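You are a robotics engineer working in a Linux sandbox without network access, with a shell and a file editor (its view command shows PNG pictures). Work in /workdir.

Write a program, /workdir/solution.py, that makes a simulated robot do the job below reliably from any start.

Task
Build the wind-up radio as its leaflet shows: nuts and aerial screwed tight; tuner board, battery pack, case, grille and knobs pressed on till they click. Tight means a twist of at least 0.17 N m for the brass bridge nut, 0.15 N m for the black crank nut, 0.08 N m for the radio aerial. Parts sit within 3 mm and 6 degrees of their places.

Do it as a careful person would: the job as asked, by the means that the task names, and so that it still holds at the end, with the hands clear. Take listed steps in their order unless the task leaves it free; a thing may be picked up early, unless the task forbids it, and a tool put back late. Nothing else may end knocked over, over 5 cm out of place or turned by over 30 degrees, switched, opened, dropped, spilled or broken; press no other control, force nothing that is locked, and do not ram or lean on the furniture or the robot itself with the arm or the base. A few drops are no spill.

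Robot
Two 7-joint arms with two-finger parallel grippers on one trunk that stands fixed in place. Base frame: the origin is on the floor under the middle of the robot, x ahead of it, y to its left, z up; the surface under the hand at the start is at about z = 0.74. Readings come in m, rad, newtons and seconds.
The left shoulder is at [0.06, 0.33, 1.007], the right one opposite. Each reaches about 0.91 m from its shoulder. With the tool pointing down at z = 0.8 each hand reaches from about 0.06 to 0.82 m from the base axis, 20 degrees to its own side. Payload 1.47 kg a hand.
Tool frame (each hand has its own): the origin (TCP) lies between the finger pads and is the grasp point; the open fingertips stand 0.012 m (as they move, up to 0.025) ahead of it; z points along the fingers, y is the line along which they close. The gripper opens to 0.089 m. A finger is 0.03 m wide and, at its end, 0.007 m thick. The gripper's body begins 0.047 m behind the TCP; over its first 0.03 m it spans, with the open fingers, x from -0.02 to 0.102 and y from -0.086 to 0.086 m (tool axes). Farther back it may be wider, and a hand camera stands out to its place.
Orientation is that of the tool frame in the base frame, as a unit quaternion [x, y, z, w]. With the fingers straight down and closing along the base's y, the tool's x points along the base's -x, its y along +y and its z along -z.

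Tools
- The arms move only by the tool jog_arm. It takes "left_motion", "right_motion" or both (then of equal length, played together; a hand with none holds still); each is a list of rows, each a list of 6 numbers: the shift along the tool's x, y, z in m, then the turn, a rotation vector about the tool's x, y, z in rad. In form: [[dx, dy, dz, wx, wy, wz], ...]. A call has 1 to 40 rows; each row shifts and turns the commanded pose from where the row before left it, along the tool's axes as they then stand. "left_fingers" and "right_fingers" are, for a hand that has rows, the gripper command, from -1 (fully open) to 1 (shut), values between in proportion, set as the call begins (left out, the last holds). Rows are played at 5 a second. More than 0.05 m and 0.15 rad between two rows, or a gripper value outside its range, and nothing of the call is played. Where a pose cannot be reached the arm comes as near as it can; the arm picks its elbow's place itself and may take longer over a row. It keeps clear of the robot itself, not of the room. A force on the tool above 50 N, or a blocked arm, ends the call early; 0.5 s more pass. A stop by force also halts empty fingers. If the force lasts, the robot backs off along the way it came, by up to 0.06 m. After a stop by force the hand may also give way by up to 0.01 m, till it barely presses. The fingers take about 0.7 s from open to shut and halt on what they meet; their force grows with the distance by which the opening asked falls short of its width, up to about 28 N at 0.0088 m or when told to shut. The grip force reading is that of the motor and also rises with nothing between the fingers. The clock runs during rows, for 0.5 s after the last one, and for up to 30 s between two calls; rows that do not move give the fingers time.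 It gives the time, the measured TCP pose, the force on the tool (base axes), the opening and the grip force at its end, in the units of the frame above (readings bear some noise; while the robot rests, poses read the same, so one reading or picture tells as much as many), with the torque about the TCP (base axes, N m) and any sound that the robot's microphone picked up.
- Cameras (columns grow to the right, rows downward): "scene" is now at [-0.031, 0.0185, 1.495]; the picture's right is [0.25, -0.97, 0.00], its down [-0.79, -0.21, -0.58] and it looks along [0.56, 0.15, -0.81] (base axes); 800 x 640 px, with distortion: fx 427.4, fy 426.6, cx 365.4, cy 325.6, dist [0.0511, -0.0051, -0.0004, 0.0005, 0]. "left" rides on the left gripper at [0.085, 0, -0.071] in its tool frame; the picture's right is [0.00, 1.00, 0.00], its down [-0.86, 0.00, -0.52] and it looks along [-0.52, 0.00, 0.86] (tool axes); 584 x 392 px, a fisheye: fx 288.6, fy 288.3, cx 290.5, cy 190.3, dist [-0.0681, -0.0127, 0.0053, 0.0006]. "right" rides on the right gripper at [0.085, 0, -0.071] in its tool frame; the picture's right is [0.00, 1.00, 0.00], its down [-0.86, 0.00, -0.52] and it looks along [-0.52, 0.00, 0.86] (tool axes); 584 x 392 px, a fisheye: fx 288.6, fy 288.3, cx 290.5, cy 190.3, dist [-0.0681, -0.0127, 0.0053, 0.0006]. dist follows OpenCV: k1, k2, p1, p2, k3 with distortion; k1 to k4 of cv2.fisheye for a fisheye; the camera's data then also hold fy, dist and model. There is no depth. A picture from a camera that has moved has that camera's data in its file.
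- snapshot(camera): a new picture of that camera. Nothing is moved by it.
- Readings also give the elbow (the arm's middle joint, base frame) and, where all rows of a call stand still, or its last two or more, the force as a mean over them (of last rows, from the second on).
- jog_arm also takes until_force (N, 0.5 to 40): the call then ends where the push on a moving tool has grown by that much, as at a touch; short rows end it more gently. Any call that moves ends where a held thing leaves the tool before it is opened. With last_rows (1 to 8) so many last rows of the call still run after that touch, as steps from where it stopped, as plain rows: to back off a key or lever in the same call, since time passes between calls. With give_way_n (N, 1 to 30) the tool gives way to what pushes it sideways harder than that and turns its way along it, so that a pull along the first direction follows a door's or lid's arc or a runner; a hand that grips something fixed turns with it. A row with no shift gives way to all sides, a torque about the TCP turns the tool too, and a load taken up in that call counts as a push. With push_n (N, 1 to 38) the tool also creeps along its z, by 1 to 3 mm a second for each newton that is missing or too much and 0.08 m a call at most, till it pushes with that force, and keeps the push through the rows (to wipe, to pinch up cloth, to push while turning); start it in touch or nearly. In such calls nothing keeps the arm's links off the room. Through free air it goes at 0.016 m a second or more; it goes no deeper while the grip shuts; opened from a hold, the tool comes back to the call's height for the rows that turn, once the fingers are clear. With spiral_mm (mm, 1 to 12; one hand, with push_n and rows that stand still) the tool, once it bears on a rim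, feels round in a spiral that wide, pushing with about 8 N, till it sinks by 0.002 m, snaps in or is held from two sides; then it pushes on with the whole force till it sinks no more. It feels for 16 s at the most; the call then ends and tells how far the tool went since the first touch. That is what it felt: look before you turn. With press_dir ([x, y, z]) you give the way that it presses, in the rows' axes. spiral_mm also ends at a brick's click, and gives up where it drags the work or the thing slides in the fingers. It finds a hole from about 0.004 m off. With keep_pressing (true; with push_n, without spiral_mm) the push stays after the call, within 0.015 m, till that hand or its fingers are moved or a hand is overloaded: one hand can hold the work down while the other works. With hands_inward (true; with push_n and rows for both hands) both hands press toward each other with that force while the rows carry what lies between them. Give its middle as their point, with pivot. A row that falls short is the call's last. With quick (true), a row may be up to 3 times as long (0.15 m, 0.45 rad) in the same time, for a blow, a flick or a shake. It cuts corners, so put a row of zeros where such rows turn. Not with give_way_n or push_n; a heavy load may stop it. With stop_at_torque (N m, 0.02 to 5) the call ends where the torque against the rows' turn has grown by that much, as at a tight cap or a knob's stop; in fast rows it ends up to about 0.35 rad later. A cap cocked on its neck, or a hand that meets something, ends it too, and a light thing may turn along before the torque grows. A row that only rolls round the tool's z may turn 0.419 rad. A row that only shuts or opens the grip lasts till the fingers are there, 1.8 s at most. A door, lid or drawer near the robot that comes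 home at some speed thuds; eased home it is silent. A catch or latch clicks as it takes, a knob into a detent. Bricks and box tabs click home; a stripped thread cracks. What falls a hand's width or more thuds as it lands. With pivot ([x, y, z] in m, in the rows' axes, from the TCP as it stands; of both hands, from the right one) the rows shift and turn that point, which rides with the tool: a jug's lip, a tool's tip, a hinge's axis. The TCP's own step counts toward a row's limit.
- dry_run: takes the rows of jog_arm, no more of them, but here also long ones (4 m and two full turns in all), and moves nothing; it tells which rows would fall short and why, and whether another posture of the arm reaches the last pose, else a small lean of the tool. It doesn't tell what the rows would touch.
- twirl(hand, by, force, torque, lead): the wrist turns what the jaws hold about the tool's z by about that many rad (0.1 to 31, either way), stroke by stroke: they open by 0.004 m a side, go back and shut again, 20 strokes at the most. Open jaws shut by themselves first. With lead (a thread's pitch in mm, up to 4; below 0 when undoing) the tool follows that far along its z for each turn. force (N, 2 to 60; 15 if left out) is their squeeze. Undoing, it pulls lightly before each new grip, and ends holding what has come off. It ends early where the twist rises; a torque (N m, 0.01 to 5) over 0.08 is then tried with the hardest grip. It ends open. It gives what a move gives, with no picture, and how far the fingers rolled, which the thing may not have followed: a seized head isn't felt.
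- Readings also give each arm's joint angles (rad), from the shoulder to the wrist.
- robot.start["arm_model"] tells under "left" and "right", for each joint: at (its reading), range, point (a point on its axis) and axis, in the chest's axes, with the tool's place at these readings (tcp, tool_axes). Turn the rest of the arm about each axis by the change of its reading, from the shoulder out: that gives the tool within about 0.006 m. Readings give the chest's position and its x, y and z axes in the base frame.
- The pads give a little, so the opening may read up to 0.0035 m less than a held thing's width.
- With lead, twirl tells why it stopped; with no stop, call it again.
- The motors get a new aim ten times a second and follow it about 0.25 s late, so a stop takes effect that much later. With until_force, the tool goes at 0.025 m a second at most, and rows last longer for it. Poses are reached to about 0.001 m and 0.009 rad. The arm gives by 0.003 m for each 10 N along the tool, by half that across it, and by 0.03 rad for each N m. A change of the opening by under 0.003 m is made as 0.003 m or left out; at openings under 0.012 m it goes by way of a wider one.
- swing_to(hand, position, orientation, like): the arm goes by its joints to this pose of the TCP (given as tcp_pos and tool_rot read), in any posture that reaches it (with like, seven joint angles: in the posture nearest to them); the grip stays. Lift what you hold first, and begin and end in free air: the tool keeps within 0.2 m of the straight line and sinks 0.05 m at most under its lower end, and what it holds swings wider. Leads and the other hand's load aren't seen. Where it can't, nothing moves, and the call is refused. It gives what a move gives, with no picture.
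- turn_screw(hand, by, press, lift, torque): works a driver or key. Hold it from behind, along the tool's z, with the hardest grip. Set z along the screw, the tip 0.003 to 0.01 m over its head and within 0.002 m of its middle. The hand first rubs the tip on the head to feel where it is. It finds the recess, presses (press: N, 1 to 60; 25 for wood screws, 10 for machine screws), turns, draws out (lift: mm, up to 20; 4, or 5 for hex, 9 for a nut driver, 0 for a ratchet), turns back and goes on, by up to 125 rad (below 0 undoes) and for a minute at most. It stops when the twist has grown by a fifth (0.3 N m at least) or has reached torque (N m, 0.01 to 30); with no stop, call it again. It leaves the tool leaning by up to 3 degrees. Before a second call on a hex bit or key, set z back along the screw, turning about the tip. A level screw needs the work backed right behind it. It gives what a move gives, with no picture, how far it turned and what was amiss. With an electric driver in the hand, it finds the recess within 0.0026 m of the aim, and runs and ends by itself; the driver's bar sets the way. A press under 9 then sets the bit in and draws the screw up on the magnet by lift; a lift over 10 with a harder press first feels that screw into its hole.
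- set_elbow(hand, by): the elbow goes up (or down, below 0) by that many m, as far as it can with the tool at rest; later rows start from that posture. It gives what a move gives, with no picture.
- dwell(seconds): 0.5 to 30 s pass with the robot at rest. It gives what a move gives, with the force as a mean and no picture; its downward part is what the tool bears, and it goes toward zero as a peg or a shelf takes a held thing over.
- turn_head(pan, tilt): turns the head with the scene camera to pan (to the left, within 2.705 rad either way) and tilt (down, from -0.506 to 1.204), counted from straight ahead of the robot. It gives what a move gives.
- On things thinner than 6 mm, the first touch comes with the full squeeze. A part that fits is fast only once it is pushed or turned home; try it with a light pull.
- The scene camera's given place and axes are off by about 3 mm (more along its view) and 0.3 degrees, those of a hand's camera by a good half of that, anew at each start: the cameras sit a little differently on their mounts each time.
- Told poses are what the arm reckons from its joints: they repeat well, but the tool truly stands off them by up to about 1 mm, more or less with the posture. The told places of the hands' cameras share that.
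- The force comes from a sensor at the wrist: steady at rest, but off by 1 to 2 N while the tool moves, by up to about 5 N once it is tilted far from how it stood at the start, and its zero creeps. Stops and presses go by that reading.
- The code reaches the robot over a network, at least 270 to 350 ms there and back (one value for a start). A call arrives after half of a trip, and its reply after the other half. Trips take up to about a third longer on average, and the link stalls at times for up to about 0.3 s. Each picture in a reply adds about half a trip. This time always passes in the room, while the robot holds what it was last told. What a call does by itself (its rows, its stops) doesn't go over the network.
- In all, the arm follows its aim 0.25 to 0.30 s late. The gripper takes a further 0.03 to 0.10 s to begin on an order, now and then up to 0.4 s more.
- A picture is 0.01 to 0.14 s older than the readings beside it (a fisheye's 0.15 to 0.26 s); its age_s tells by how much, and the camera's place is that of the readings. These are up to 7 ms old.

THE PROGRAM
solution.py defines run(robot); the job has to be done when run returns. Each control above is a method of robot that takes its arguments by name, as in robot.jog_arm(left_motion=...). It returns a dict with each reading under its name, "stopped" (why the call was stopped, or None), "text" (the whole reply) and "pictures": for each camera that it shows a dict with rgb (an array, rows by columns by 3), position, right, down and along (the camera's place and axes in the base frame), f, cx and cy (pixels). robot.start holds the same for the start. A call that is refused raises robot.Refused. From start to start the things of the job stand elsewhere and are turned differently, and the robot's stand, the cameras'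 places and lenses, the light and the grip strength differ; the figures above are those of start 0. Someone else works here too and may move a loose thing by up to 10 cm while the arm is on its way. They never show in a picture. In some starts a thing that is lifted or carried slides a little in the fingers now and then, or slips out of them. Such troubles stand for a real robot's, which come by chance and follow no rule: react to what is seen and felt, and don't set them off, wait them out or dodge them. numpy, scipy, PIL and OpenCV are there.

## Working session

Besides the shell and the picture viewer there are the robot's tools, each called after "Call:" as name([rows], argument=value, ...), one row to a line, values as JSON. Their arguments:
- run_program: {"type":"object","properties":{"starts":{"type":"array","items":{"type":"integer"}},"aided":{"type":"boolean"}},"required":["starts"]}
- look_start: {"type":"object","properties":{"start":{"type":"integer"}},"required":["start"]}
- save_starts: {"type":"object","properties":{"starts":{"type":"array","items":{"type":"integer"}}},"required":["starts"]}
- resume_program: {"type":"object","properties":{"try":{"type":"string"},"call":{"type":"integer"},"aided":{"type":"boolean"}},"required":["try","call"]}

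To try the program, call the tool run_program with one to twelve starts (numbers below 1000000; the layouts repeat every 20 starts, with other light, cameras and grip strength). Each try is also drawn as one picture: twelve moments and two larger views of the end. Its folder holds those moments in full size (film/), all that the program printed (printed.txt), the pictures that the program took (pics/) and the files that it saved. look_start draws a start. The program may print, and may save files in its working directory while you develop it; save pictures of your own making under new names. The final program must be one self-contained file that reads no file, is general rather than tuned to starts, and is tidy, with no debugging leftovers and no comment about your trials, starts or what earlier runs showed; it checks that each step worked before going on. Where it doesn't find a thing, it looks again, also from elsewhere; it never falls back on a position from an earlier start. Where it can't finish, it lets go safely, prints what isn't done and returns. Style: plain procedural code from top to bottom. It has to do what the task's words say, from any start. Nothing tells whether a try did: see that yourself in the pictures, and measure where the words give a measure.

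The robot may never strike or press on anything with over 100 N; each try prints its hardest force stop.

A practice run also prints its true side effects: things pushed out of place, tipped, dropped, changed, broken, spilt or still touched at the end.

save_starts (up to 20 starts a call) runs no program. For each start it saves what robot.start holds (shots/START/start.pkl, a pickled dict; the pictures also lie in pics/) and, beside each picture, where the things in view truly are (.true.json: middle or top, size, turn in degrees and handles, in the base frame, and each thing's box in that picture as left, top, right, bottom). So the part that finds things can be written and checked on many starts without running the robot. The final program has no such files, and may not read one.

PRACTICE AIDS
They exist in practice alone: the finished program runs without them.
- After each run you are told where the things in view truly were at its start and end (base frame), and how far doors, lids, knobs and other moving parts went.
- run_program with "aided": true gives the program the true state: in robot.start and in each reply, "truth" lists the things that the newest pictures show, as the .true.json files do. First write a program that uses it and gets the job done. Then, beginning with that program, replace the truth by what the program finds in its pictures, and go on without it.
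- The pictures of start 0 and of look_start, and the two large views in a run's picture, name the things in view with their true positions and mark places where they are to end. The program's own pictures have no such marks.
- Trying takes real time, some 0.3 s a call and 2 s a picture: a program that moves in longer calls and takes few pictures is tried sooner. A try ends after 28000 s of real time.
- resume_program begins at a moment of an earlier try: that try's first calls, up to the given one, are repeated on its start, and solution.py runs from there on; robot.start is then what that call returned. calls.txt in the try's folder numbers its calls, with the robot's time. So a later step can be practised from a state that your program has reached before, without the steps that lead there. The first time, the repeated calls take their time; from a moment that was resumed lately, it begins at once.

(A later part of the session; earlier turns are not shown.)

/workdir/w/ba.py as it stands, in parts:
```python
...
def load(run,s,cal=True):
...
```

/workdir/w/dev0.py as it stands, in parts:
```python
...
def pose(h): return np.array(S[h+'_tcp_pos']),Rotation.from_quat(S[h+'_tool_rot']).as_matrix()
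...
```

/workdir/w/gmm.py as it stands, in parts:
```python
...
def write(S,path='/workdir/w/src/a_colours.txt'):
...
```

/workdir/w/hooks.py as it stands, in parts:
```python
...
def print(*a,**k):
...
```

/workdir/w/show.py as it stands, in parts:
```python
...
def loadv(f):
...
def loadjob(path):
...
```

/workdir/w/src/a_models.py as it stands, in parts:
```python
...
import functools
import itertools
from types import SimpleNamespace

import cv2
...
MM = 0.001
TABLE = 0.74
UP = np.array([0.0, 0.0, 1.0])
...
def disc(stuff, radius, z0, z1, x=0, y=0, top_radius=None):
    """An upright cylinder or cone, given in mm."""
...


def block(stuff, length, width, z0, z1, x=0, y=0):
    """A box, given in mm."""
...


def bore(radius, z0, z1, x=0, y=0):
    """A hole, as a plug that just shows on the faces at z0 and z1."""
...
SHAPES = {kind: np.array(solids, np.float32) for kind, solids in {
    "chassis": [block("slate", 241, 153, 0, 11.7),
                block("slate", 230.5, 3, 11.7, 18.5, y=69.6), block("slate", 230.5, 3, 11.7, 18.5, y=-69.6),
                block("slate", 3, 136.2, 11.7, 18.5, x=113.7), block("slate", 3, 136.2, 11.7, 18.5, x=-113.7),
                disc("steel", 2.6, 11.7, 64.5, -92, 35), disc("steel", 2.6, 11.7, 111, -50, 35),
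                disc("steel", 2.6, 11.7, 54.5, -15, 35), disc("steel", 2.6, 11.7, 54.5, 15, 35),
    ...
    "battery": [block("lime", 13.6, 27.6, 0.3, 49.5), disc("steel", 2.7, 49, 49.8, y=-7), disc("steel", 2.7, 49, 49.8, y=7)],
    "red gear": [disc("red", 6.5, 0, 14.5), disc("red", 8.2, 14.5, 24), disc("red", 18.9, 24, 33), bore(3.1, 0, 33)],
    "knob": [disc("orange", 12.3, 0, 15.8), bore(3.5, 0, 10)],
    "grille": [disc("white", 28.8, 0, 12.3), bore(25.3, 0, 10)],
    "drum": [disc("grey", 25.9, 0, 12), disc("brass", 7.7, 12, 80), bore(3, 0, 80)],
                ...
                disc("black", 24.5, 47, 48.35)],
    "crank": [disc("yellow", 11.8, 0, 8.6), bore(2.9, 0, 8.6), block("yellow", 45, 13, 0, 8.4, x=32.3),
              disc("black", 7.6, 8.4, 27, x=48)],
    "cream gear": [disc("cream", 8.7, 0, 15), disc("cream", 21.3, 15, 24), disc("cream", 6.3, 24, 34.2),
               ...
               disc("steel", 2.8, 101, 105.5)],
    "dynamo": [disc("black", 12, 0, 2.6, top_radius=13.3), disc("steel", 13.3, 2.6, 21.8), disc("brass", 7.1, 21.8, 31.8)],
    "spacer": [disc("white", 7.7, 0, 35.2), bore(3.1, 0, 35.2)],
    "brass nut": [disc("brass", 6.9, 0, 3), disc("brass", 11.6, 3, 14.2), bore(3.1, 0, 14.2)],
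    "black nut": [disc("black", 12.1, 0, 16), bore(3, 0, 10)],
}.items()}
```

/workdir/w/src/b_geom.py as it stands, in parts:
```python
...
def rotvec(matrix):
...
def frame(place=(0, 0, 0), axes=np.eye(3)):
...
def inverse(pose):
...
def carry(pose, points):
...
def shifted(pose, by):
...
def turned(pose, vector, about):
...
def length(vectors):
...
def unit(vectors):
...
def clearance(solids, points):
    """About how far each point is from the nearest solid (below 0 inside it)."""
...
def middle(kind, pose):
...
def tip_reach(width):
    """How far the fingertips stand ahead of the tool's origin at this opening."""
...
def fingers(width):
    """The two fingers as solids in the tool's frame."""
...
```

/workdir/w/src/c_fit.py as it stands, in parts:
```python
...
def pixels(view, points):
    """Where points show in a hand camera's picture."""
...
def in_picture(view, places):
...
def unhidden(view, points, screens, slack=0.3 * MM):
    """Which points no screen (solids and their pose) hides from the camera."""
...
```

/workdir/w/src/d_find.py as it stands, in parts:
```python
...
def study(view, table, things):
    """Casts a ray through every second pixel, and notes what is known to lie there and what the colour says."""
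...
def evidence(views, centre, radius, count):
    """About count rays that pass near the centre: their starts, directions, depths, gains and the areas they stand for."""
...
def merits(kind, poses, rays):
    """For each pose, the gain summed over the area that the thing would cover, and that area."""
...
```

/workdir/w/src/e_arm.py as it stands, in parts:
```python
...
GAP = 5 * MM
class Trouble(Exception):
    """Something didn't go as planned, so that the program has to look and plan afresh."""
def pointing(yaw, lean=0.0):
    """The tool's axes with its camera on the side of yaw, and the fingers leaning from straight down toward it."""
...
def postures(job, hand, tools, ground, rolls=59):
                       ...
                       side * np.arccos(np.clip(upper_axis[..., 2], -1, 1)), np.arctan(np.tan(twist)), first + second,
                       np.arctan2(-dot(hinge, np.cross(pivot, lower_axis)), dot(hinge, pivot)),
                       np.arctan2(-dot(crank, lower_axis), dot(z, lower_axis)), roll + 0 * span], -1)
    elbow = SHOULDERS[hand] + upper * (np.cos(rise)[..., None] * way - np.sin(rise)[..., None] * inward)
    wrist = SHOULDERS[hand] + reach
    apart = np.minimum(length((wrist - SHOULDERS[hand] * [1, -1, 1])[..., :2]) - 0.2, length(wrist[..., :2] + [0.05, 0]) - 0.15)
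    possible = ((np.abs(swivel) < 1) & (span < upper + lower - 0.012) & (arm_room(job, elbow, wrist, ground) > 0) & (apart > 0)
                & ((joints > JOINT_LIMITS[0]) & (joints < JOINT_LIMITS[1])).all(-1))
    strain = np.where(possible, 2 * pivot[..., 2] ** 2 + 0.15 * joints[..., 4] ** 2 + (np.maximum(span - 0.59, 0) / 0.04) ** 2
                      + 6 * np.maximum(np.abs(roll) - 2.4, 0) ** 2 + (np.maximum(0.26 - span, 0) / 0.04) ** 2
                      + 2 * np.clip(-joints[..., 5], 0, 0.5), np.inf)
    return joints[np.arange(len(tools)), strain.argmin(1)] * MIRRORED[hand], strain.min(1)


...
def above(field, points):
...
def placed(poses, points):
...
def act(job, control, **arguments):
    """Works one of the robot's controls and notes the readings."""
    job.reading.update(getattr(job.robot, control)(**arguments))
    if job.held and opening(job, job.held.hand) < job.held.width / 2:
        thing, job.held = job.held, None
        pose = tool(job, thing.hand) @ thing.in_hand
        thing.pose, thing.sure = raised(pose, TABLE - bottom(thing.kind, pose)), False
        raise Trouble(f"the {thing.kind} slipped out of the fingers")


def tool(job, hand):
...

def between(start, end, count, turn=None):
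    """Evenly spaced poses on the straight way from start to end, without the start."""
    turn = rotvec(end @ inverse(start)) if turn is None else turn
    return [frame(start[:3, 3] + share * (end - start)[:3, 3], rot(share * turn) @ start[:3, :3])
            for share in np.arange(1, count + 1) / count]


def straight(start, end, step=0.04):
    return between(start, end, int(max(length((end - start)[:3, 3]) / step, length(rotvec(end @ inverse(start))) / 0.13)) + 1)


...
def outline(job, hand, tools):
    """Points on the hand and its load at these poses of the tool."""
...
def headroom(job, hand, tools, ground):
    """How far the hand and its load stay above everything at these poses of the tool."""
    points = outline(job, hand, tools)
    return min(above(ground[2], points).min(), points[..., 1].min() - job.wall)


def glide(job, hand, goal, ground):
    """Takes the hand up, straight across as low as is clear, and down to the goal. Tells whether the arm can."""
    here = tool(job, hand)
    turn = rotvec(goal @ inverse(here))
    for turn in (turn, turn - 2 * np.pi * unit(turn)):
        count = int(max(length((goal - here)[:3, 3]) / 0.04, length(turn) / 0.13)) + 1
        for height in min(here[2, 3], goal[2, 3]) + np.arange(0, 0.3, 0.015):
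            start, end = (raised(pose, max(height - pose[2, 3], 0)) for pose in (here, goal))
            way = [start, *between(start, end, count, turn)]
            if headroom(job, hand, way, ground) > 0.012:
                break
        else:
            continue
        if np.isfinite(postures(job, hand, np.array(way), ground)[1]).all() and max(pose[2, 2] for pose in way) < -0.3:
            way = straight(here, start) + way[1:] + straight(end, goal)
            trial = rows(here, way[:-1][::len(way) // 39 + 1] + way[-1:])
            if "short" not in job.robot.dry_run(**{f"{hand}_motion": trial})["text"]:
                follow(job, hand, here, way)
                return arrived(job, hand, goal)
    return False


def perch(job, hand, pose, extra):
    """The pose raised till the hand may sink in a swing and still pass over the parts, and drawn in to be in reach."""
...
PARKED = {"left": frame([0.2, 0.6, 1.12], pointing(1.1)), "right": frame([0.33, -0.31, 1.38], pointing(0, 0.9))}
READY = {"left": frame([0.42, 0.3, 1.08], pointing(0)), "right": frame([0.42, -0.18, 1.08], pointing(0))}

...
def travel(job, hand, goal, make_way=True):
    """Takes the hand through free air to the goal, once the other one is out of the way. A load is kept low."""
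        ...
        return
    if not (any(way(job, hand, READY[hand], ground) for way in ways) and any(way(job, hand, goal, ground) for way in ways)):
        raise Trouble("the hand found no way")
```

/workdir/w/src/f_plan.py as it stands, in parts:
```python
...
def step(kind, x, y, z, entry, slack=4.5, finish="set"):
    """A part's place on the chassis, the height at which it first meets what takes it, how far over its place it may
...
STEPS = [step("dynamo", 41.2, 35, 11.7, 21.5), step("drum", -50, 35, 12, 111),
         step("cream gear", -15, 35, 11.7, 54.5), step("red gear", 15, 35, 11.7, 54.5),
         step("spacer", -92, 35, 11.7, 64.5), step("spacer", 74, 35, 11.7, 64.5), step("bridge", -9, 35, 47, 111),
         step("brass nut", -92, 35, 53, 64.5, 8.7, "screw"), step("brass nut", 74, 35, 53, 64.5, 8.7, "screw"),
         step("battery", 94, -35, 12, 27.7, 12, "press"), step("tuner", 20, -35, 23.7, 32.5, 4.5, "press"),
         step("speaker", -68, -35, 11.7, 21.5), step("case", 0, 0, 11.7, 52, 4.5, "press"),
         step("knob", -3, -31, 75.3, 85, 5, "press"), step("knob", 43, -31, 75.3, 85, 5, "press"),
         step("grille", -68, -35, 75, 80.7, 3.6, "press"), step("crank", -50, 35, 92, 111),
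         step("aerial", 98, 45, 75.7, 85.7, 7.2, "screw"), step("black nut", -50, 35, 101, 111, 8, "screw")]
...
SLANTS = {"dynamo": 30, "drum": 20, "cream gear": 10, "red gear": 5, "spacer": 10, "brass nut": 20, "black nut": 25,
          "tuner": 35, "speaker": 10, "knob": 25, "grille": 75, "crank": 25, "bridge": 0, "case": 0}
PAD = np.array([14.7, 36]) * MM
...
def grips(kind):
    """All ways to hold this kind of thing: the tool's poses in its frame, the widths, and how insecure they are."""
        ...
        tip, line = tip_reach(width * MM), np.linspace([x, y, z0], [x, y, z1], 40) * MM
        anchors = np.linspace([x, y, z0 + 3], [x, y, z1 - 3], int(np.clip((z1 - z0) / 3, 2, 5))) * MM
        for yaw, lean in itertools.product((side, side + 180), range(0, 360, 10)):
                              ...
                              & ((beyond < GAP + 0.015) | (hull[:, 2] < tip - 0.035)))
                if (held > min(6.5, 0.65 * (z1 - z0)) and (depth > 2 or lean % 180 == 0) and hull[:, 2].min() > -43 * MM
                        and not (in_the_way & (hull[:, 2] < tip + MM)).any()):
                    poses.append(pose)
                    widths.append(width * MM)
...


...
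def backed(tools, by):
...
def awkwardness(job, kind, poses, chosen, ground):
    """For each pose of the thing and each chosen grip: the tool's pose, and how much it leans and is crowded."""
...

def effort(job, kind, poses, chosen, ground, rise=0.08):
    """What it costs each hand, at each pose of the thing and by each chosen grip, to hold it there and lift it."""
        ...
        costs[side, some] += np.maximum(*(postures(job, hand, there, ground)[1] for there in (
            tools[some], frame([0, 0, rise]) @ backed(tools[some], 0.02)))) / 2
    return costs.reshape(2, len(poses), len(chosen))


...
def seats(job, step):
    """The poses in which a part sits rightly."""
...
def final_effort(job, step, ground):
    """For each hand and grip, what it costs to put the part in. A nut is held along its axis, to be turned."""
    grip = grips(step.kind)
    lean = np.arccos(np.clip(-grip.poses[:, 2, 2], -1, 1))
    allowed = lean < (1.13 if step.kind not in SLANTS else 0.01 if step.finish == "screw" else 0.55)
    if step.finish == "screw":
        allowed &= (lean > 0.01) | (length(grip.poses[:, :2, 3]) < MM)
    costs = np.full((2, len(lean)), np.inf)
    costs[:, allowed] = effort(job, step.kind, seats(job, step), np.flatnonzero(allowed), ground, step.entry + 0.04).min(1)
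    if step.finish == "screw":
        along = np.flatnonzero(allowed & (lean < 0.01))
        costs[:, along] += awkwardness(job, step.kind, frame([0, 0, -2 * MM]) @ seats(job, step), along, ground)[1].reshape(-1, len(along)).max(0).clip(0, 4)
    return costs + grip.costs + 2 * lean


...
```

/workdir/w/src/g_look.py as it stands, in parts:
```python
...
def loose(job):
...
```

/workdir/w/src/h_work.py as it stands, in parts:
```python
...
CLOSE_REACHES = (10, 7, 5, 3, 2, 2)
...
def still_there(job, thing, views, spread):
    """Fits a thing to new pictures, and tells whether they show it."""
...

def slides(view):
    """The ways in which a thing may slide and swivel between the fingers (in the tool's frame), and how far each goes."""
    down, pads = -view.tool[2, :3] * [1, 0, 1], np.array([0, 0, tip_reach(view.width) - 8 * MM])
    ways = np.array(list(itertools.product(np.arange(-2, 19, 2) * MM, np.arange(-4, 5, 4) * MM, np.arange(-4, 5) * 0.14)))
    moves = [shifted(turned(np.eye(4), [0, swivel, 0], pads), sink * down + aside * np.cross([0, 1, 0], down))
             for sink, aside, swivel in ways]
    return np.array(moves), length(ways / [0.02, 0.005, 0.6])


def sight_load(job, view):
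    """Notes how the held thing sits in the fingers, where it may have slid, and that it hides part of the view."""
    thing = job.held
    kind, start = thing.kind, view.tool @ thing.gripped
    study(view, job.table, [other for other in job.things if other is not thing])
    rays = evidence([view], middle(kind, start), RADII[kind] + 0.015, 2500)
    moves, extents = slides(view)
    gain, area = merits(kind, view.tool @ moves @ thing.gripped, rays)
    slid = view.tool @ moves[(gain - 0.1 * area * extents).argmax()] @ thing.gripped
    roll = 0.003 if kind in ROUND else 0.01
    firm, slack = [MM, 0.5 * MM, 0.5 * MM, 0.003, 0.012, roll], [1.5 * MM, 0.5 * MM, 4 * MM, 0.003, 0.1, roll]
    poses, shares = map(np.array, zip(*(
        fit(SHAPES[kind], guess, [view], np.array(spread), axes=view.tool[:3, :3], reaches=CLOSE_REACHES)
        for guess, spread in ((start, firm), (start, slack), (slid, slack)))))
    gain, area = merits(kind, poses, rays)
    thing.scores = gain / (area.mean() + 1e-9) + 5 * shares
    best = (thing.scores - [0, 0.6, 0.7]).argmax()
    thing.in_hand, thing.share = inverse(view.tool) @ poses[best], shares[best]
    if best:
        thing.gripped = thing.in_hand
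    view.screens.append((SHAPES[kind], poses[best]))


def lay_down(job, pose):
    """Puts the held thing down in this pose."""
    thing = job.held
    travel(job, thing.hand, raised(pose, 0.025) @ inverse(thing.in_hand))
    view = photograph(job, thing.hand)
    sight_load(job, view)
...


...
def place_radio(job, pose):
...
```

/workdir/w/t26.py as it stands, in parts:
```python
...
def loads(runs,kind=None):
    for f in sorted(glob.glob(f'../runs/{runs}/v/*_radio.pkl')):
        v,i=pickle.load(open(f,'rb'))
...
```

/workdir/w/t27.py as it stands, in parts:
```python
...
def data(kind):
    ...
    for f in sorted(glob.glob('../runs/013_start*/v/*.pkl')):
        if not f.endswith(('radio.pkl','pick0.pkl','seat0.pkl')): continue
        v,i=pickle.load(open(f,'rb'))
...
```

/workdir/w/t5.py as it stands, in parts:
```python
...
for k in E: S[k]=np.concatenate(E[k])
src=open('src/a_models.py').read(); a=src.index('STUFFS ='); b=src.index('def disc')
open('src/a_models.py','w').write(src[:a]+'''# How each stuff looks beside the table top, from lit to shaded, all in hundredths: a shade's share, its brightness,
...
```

```bash
cd /workdir/w; cp -r src src_013; python3 - <<'EOF'
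import re
def sub(f,a,b,n=1):
    s=open('src/'+f).read(); assert s.count(a)>=1,(f,a); open('src/'+f,'w').write(s.replace(a,b))
sub('a_models.py','''[disc("red", 6.5, 0, 14.5), disc("red", 8.2, 14.5, 24), disc("red", 18.9, 24, 33), bore(3.1, 0, 33)]''','''[disc("red", 6.8, 0, 14.5), disc("red", 8.2, 14.5, 24), disc("red", 18.8, 24, 32.7), bore(3.1, 0, 32.7)]''')
sub('a_models.py','''[disc("orange", 12.3, 0, 15.8), bore(3.5, 0, 10)]''','''[disc("orange", 12.4, 0, 14.2), disc("orange", 12.4, 14.2, 15.8, top_radius=11), bore(3.5, 0, 10)]''')
sub('a_models.py','''[disc("white", 28.8, 0, 12.3), bore(25.3, 0, 10)]''','''[disc("white", 28.8, 0, 11.2), disc("white", 28.8, 11.2, 12.8, top_radius=28), bore(25.3, 0, 10)]''')
sub('a_models.py','''[disc("yellow", 11.8, 0, 8.6), bore(2.9, 0, 8.6), block("yellow", 45, 13, 0, 8.4, x=32.3),
              disc("black", 7.6, 8.4, 27, x=48)]''','''[disc("yellow", 12, 0, 8.3), bore(3.2, 0, 8.3), block("yellow", 45.5, 13.4, 0, 8.4, x=32.8),
              disc("black", 7.8, 8.4, 26.6, x=48.2), disc("black", 7.8, 26.6, 29.6, x=48.2, top_radius=5)]''')
sub('a_models.py','''[disc("black", 12, 0, 2.6, top_radius=13.3), disc("steel", 13.3, 2.6, 21.8), disc("brass", 7.1, 21.8, 31.8)]''','''[disc("black", 12, 0, 2.6, top_radius=13.6), disc("steel", 13.6, 2.6, 21.7), disc("brass", 7.2, 21.7, 32.2)]''')
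sub('a_models.py','''[disc("white", 7.7, 0, 35.2), bore(3.1, 0, 35.2)]''','''[disc("white", 7.9, 0, 34.6), bore(3.4, 0, 34.6)]''')
sub('a_models.py','''[disc("black", 12.1, 0, 16), bore(3, 0, 10)]''','''[disc("black", 12.1, 0, 15), disc("black", 12.1, 15, 16.3, top_radius=10.9), bore(3, 0, 10)]''')

sub('e_arm.py','''def between(start, end, count, turn=None):
    """Evenly spaced poses on the straight way from start to end, without the start."""
    turn = rotvec(end @ inverse(start)) if turn is None else turn
    return [frame(start[:3, 3] + share * (end - start)[:3, 3], rot(share * turn) @ start[:3, :3])
            for share in np.arange(1, count + 1) / count]


def straight(start, end, step=0.04):
    return between(start, end, int(max(length((end - start)[:3, 3]) / step, length(rotvec(end @ inverse(start))) / 0.13)) + 1)
''','''def straight(start, end, step=0.04, yaw=0.0, turn=0.13):
    """Poses on the straight way from start to end, without the start, at most a step and a turn apart. Of the whole
    turn, yaw is made about the vertical."""
    way, rest = (end - start)[:3, 3], rotvec(rot(-yaw * UP) @ end[:3, :3] @ start[:3, :3].T)
    count = int(max(length(way) / step, length(rest + yaw * UP) / turn)) + 1
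    return [frame(start[:3, 3] + share * way, rot(share * yaw * UP) @ rot(share * rest) @ start[:3, :3])
            for share in np.arange(1, count + 1) / count]
''')
sub('e_arm.py','''    turn = rotvec(goal @ inverse(here))
    for turn in (turn, turn - 2 * np.pi * unit(turn)):
        count = int(max(length((goal - here)[:3, 3]) / 0.04, length(turn) / 0.13)) + 1
        for height''','''    turn = (goal @ inverse(here))[:2, :2]
    shortest = np.arctan2(turn[1, 0] - turn[0, 1], np.trace(turn))
    for yaw in (shortest, shortest - np.copysign(2 * np.pi, shortest)):
        for height''')
sub('e_arm.py','way = [start, *between(start, end, count, turn)]','way = [start, *straight(start, end, yaw=yaw)]')
sub('e_arm.py','''    """How far the hand and its load stay above everything at these poses of the tool."""
    points = outline(job, hand, tools)
    return min(above(ground[2], points).min(), points[..., 1].min() - job.wall)''','''    """How far the hand and its load stay above everything at these poses of the tool (0 if they come near the wall)."""
    points = outline(job, hand, tools)
    return above(ground[2], points).min() * (points[..., 1].min() > job.wall + 0.012)''')
sub('e_arm.py','(np.maximum(span - 0.59, 0) / 0.04) ** 2','(np.maximum(span - 0.595, 0) / 0.025) ** 2')
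sub('e_arm.py','''READY = {"left": frame([0.42, 0.3, 1.08], pointing(0)), "right": frame([0.42, -0.18, 1.08], pointing(0))}''','''READY = {"left": frame([0.45, 0.3, TABLE], pointing(0)), "right": frame([0.45, -0.18, TABLE], pointing(0))}''')
sub('e_arm.py','''    if not (any(way(job, hand, READY[hand], ground) for way in ways) and any(way(job, hand, goal, ground) for way in ways)):
        raise Trouble("the hand found no way")''','''    for stop in (perch(job, hand, READY[hand], 0 if job.held else 0.12), goal):
        if not any(way(job, hand, stop, ground) for way in ways):
            raise Trouble("the hand found no way")''')
sub('e_arm.py','''    job.reading.update(getattr(job.robot, control)(**arguments))
''','''    job.reading.update(getattr(job.robot, control)(**arguments))
    for sound in re.findall(r"\\b(snap|click|pop)\\b", job.reading["text"]):
        job.clicked = sound != "pop"
''')
sub('a_models.py','import itertools\n','import itertools\nimport re\n')

sub('f_plan.py','''                if (held > min(6.5, 0.65 * (z1 - z0)) and (depth > 2 or lean % 180 == 0) and hull[:, 2].min() > -43 * MM
                        and not (in_the_way & (hull[:, 2] < tip + MM)).any()):''','''                if (held > min(6.5, 0.65 * (z1 - z0)) and (depth > 2 or lean % 180 == 0) and hull[:, 2].min() > -43 * MM
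                        and not (in_the_way & (hull[:, 2] < tip + MM)).any()
                        and clearance(SHAPES[kind], carry(pose, corners)).min() > MM):''')
sub('f_plan.py','''        anchors = np.linspace''','''        corners = np.array(list(itertools.product((-PAD[0], PAD[0]), np.array([-1, 1]) * (width / 2 * MM + GAP), [tip])))
        anchors = np.linspace''')
sub('f_plan.py','''    """For each hand and grip, what it costs to put the part in. A nut is held along its axis, to be turned."""
    grip = grips(step.kind)
    lean = np.arccos(np.clip(-grip.poses[:, 2, 2], -1, 1))
    allowed = lean < (1.13 if step.kind not in SLANTS else 0.01 if step.finish == "screw" else 0.55)
    if step.finish == "screw":
        allowed &= (lean > 0.01) | (length(grip.poses[:, :2, 3]) < MM)
    costs = np.full((2, len(lean)), np.inf)
    costs[:, allowed] = effort(job, step.kind, seats(job, step), np.flatnonzero(allowed), ground, step.entry + 0.04).min(1)
    if step.finish == "screw":
        along = np.flatnonzero(allowed & (lean < 0.01))
        costs[:, along] += awkwardness(job, step.kind, frame([0, 0, -2 * MM]) @ seats(job, step), along, ground)[1].reshape(-1, len(along)).max(0).clip(0, 4)
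    return''','''    """For each hand and grip, what it costs to put the part in. Under a press, it slides up between the fingers."""
    grip = grips(step.kind)
    lean = np.arccos(np.clip(-grip.poses[:, 2, 2], -1, 1))
    allowed = np.flatnonzero(lean < (0.55 if step.kind in SLANTS else 1.13))
    poses = frame([0, 0, -3 * MM if step.finish == "press" else -0.5 * MM]) @ seats(job, step)
    costs = np.full((2, len(lean)), np.inf)
    costs[:, allowed] = effort(job, step.kind, poses, allowed, ground, step.entry + 0.045).min(1)
    return''')
sub('f_plan.py','''tools[some], frame([0, 0, rise]) @ backed(tools[some], 0.02)))) / 2''','''tools[some], frame([0, 0, rise]) @ tools[some]))) / 2''')
sub('f_plan.py','def effort(job, kind, poses, chosen, ground, rise=0.08):','def effort(job, kind, poses, chosen, ground, rise=0.09):')
sub('f_plan.py','step("grille", -68, -35, 75, 80.7, 3.6, "press")','step("grille", -68, -35, 75, 80.7, 4.6, "press")')

s=open('src/h_work.py').read()
a=s.index('def slides(view):'); b=s.index('def lay_down(')
s=s[:a]+'''def slides(view):
    """The ways in which a thing may slide and swivel between the fingers, in the tool's frame."""
    pads = np.array([0, 0, tip_reach(view.width) - 8 * MM])
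    return np.array([shifted(turned(np.eye(4), [0, swivel, 0], pads), np.array([aside, 0, sink]) * MM)
                     for aside, sink, swivel in itertools.product(range(-9, 10, 3), range(-6, 13, 3), np.arange(-3, 4) * 0.12)])


def strayed(thing, poses):
    """How unlikely it is that the held thing has come to sit at these poses in the hand."""
    shifts = length(placed(poses, MIDDLES[thing.kind][None])[:, 0] - middle(thing.kind, thing.gripped))
    return shifts / 0.02 + length(Rotation.from_matrix(poses[:, :3, :3] @ thing.gripped[:3, :3].T).as_rotvec()) / 0.5


def sight_load(job, view):
    """Notes how the held thing sits in the fingers, where it may have slid, and that it hides part of the view."""
    thing = job.held
    kind, start = thing.kind, view.tool @ thing.gripped
    study(view, job.table, [other for other in job.things if other is not thing])
    rays = evidence([view], middle(kind, start), RADII[kind] + 0.015, 2500)
    guesses = slides(view) @ thing.gripped
    gain, area = merits(kind, view.tool @ guesses, rays)
    slid = view.tool @ guesses[(gain - 0.3 * area * strayed(thing, guesses)).argmax()]
    roll = 0.003 if kind in ROUND else 0.01
    firm, slack = [MM, 0.5 * MM, 0.5 * MM, 0.003, 0.012, roll], [2 * MM, 0.5 * MM, 3 * MM, 0.003, 0.08, roll]
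    poses, shares = map(np.array, zip(*(
        fit(SHAPES[kind], guess, [view], np.array(spread), axes=view.tool[:3, :3], reaches=CLOSE_REACHES)
        for guess, spread in ((start, firm), (start, slack), (slid, slack)))))
    gain, area = merits(kind, poses, rays)
    thing.scores = gain / (area.mean() + 1e-9) + 5 * shares - strayed(thing, inverse(view.tool) @ poses)
    best = (thing.scores - [0, 0.4, 0.5]).argmax()
    thing.in_hand, thing.share = inverse(view.tool) @ poses[best], shares[best]
    if best:
        thing.gripped = thing.in_hand
    view.screens.append((SHAPES[kind], poses[best]))


'''+s[b:]
open('src/h_work.py','w').write(s)
EOF
cat > t30.py <<'EOF'
from t26 import *
# replay the in-hand fits and the seat checks, with negatives
import collections
S=collections.defaultdict(list)
for run in sys.argv[1:]:
    dumps=[(pickle.load(open(f'../runs/{run}/s{k}.pkl','rb'))[0],k) for k in range(19) if os.path.exists(f'../runs/{run}/s{k}.pkl')]
    last=None
    for f in sorted(glob.glob(f'../runs/{run}/v/*.pkl')):
        n=int(os.path.basename(f)[:4]); ks=[k for m,k in dumps if m<n]
        if not ks or not f.endswith(('radio.pkl','seat0.pkl','pick0.pkl')): continue
        k=ks[-1]; v,i=loadv(f); job=loadjob(f'{run}/s{k}')
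        if f.endswith('pick0.pkl'): last=None
        if i.get('load'):
            kind,c,h=i['load']; t=next(t for t in loose(job) if t.kind==kind); t.gripped=c if last is None else last; job.held=t; v.screens=v.screens[:1]; g0=t.gripped
            if not isinstance(i['after'],Exception): place_radio(job,i['after'])
            sight_load(job,v); last=t.gripped; d=(middle(kind,t.in_hand)-middle(kind,g0))*1e3; r=np.degrees(rotvec(t.in_hand@inverse(g0)))
            if t.gripped is not g0 or t.share<.3: print(run,n,kind,'%.2f'%t.share,t.scores,d.round(1),r.round(1))
        elif f.endswith('seat0.pkl'):
            place_radio(job,i['before']@inverse(STEPS[k].place)); job.things=[t for t in job.things if t.kind!=i['kind'] or t.step]
            for j in range(k,min(k+4,19)):
                st=STEPS[j]
                if j>k and (k<12<=j or j==12): continue
                t=SimpleNamespace(kind=st.kind,pose=job.chassis.pose@st.place,step=st,height=0)
                if not in_picture(v,pixels(v,middle(t.kind,t.pose))) or not unhidden(v,middle(t.kind,t.pose)[None],v.screens[:1])[0]: continue
                job.things.append(t); still_there(job,t,[v],[0.3*MM,0.3*MM,4*MM,.005,.005,.05]); S[st.kind,j==k].append('%.1f/%.2f/%.0f'%(t.colour,t.share,(t.pose[2,3]-TABLE-st.place[2,3])*1e3))
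                if j>k: job.things.pop()
for k in sorted(S): print(k,' '.join(S[k]).replace('/0.','/.'))
EOF
OMP_NUM_THREADS=1 python3 t30.py 013_start{1,3,5,9,12,14}
```

```text
013_start1 350 red gear 0.45 [1.7  3.1  3.22] [-3.5  0.1 -2.6] [-0.  -4.4  0. ]
013_start1 425 bridge 0.69 [3.04 4.7  4.7 ] [0.4 0.  2.1] [0.  1.  0.1]
013_start1 582 battery 0.68 [3.18 3.69 3.69] [-0.3 -0.1 -0.8] [ 0.  -3.2 -0. ]
013_start1 860 grille 0.73 [2.31 2.75 4.29] [ 0.1 -0.1 -5.4] [ 0.   3.3 -0. ]
013_start3 64 dynamo 0.58 [2.62 3.17 3.17] [-1.7  0.  -0.8] [ -0.  -10.5  -0. ]
013_start5 44 dynamo 0.24 [1.49 1.65 1.65] [-0.3 -0.2 -0. ] [-0.   0.2  0. ]
013_start5 47 dynamo 0.27 [1.6  1.79 1.79] [-0.3  0.  -0.1] [-0.   0.2  0. ]
013_start9 445 battery 0.64 [2.59 3.81 3.81] [ 0.9  0.4 -2.2] [-0.   1.5  0.3]
013_start12 68 dynamo 0.21 [1.33 1.33 1.33] [0.1 0.  0. ] [-0.  0.  0.]
013_start12 71 dynamo 0.26 [1.6  1.59 1.59] [-0.  0.  0.] [-0.  -0.1  0. ]
013_start12 116 drum 0.56 [2.72 3.24 3.24] [ 0.8 -0.1 -1.5] [-0.  -1.8 -0. ]
013_start14 585 speaker 0.49 [3.39 3.84 3.84] [-0.9 -0.1  0.4] [-0.  -1.2 -0. ]
('aerial', False) -1.0/.20/0
('aerial', True) 1.0/.64/1 0.5/.58/5 1.1/.68/-0 1.2/.59/0 1.2/.59/1
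('battery', False) -2.4/.16/2 -2.3/.14/1 -2.5/.27/8 -2.3/.33/-3 -2.3/.17/-2 -2.4/.09/-0 -2.4/.07/0 -2.5/.08/0 -2.4/.12/-0 -2.3/.15/-2 -2.5/.19/0 -2.5/.09/0 -2.5/.13/0 -2.5/.11/0 -2.4/.13/4
('battery', True) 0.9/.68/0 0.9/.62/2 1.6/.60/1 2.2/.56/-0
('black nut', False) -0.5/.27/-1 -1.0/.15/-0 -2.3/.22/-4 -2.4/.29/-2 -2.2/.11/-2 -1.8/.27/1 -2.3/.15/1 -2.4/.14/-0 -2.4/.54/-14 -2.5/.00/-7 -2.0/.13/-1
('black nut', True) 2.1/.66/1 2.1/.61/0 1.9/.65/1 2.2/.63/0
('brass nut', False) -2.1/.25/1 -2.5/.16/-1 -2.4/.27/3 -2.3/.20/-0 -2.0/.33/1 -2.0/.37/0 -2.1/.31/-0 -2.3/.22/2 -2.0/.33/-0 -2.2/.40/3 -2.2/.37/-3 -2.5/.14/1 0.2/.28/2 -0.7/.28/2 -2.4/.14/5 -2.4/.21/5 -2.3/.24/3 -2.2/.22/-3 -2.5/.07/1 -2.4/.20/-1 -2.5/.31/-5 -2.4/.21/-1 -2.0/.27/1 -2.5/.20/-2 -2.4/.32/0 -2.3/.20/-2 -2.3/.20/-1
('brass nut', True) 1.9/.52/5 1.5/.65/1 1.0/.65/0 0.9/.82/-0 2.2/.85/-0 1.8/.77/-1 2.3/.45/7 0.6/.78/1 0.8/.61/1 2.2/.52/-0 1.9/.56/-0 0.9/.73/0 2.3/.50/5 1.9/.53/3 2.1/.47/3 2.2/.47/1 2.3/.56/-1 2.2/.62/-0
('bridge', False) -2.3/.18/1 -2.4/.30/1 -2.4/.31/-0 -2.4/.37/-1 -2.2/.22/1 -2.3/.28/-1 -2.3/.23/3 -2.3/.22/0 -2.4/.19/3 -2.3/.23/2 -2.4/.21/1 -2.4/.26/-2 -2.2/.27/-0 -2.4/.23/-4 -2.3/.25/1 -2.4/.16/1 -2.4/.25/3 -2.4/.23/2 -2.5/.16/1 -2.4/.30/-2
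('bridge', True) 1.9/.61/1 2.2/.70/1 0.1/.70/2 2.3/.60/-0
('case', True) 1.7/.66/1 2.0/.60/0 1.9/.65/0 2.1/.68/0
('crank', False) -1.6/.14/1 -1.7/.09/-1 -1.7/.08/-4 -2.3/.23/-2 -2.3/.20/-2 -2.3/.10/-2 -2.4/.10/0 -2.4/.20/-2 -2.4/.16/-1 -1.9/.11/1 -1.7/.07/4 -1.7/.07/-3 -2.0/.15/-3 -2.1/.10/1 -2.5/.09/4
('crank', True) 0.6/.41/-2 0.7/.38/-0 1.0/.31/0 1.7/.48/1 0.8/.49/2
('cream gear', False) -2.5/.10/1 -2.5/.17/-2 -2.5/.07/-2 -1.1/.10/1 -2.4/.12/6 -1.9/.18/0 -2.4/.09/-3 -2.2/.16/0 -2.5/.11/4 -2.0/.17/1 -2.5/.07/0 -2.5/.11/2
('cream gear', True) 1.7/.52/-1 1.6/.61/-0 1.4/.57/0 1.5/.56/-0 1.8/.34/2 1.4/.68/1
('drum', False) -1.2/.05/-1 -2.5/.07/-2 -1.7/.13/1 0.4/.10/1 -2.3/.08/2 -1.2/.03/4
('drum', True) 1.4/.53/2 0.8/.64/-2 1.2/.55/2 1.3/.65/-1 1.4/.60/-0 1.3/.54/2
('dynamo', True) 0.3/.43/1 0.4/.71/-4 0.6/.39/1 0.5/.47/2 0.6/.49/-0 0.4/.61/-0
('grille', False) -2.4/.16/4 -2.3/.30/5 -2.4/.27/5 -2.3/.18/2 -2.4/.19/4 -2.2/.33/4
('grille', True) 2.0/.68/2 2.0/.77/1 1.9/.81/1 1.9/.77/0 2.3/.58/1 2.3/.78/1
('knob', False) -2.4/.08/-3 -2.4/.05/-1 -2.4/.05/1 -2.4/.12/3 -2.3/.08/6 -2.4/.10/7 -2.3/.06/8 -2.4/.06/5 -2.4/.10/7 -2.4/.08/1 -2.4/.04/0 -2.4/.08/6 -2.4/.09/7 -2.4/.09/1
('knob', True) 0.8/.79/3 1.1/.77/2 1.9/.70/1 2.1/.81/1 1.5/.72/0 1.2/.78/3 1.8/.79/2 2.1/.79/3 0.9/.84/1 1.9/.80/1
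('red gear', False) -2.5/.12/-2 -2.4/.20/-4 -2.5/.17/4 -2.5/.09/-3 -2.5/.06/1 -2.5/.13/0 -2.5/.15/-1 -2.5/.04/2 -2.5/.13/1 -2.5/.14/-1 -2.4/.20/6 -2.4/.13/-0 -2.5/.11/-2 -2.5/.11/6 -2.5/.16/-4 -2.5/.12/-4 -2.5/.16/3 -2.4/.17/-0
('red gear', True) 2.1/.46/1 2.4/.54/0 2.0/.51/2 2.2/.49/1 -0.0/.36/1 2.4/.43/2 2.3/.42/1
('spacer', False) -2.4/.09/4 -2.3/.05/-1 -2.4/.14/-3 0.0/.00/0 -2.4/.02/-2 -2.3/.11/0 -2.4/.12/1 -2.1/.20/-5 -2.1/.16/-1 -2.4/.09/0 0.0/.32/0 -1.7/.09/-2 -2.2/.28/-6 -1.2/.06/-1 -2.0/.15/-7 -2.2/.12/4 -2.4/.06/2 0.0/.00/0 -1.9/.12/-0 -1.5/.13/-1 -2.3/.09/1 0.0/.00/0 -2.4/.16/1 -2.2/.18/-3 -2.5/.87/0 0.0/.00/0 -2.4/.10/1 0.0/.00/0 -2.3/.09/1 0.0/.00/0 -2.4/.10/-0 -2.0/.19/1 -2.4/.09/1
('spacer', True) 0.0/.73/0 -1.5/.75/1 -0.9/.55/0 -0.5/.59/-0 -0.9/.67/1 1.2/.76/1 -1.2/.57/-1 -1.9/.63/1 -0.5/.47/2 0.9/.74/4 -0.0/.77/2 0.2/.62/0 -1.3/.60/1
('speaker', False) -0.7/.20/-2 -1.2/.13/-9 -1.2/.11/-5 -1.1/.16/-6 -1.0/.17/-1 -1.3/.11/3 -1.4/.21/-2 -0.5/.45/-1 -1.2/.08/-2
('speaker', True) 0.8/.48/0 0.0/.75/1 0.6/.83/2 0.5/.61/0
('tuner', False) -2.5/.18/7 -2.3/.12/2 -2.3/.06/-1 -2.3/.10/0 -2.3/.04/0 -2.2/.07/0 -2.3/.16/3 -2.3/.13/3 -2.3/.17/4 -2.3/.08/1 -2.4/.09/1 -2.3/.25/-4 -2.3/.12/-0 -2.3/.09/-0 -2.3/.10/-0 -2.1/.14/2 -2.3/.32/-1
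('tuner', True) 0.8/.55/1 0.5/.64/0 1.4/.69/1 1.6/.69/0
```

```bash
cd /workdir/w; wc -l src/*.py
```

```text
  123 src/a_models.py
  164 src/b_geom.py
  115 src/c_fit.py
  348 src/d_find.py
  304 src/e_arm.py
  218 src/f_plan.py
  176 src/g_look.py
  368 src/h_work.py
  116 src/i_run.py
 1932 total
```

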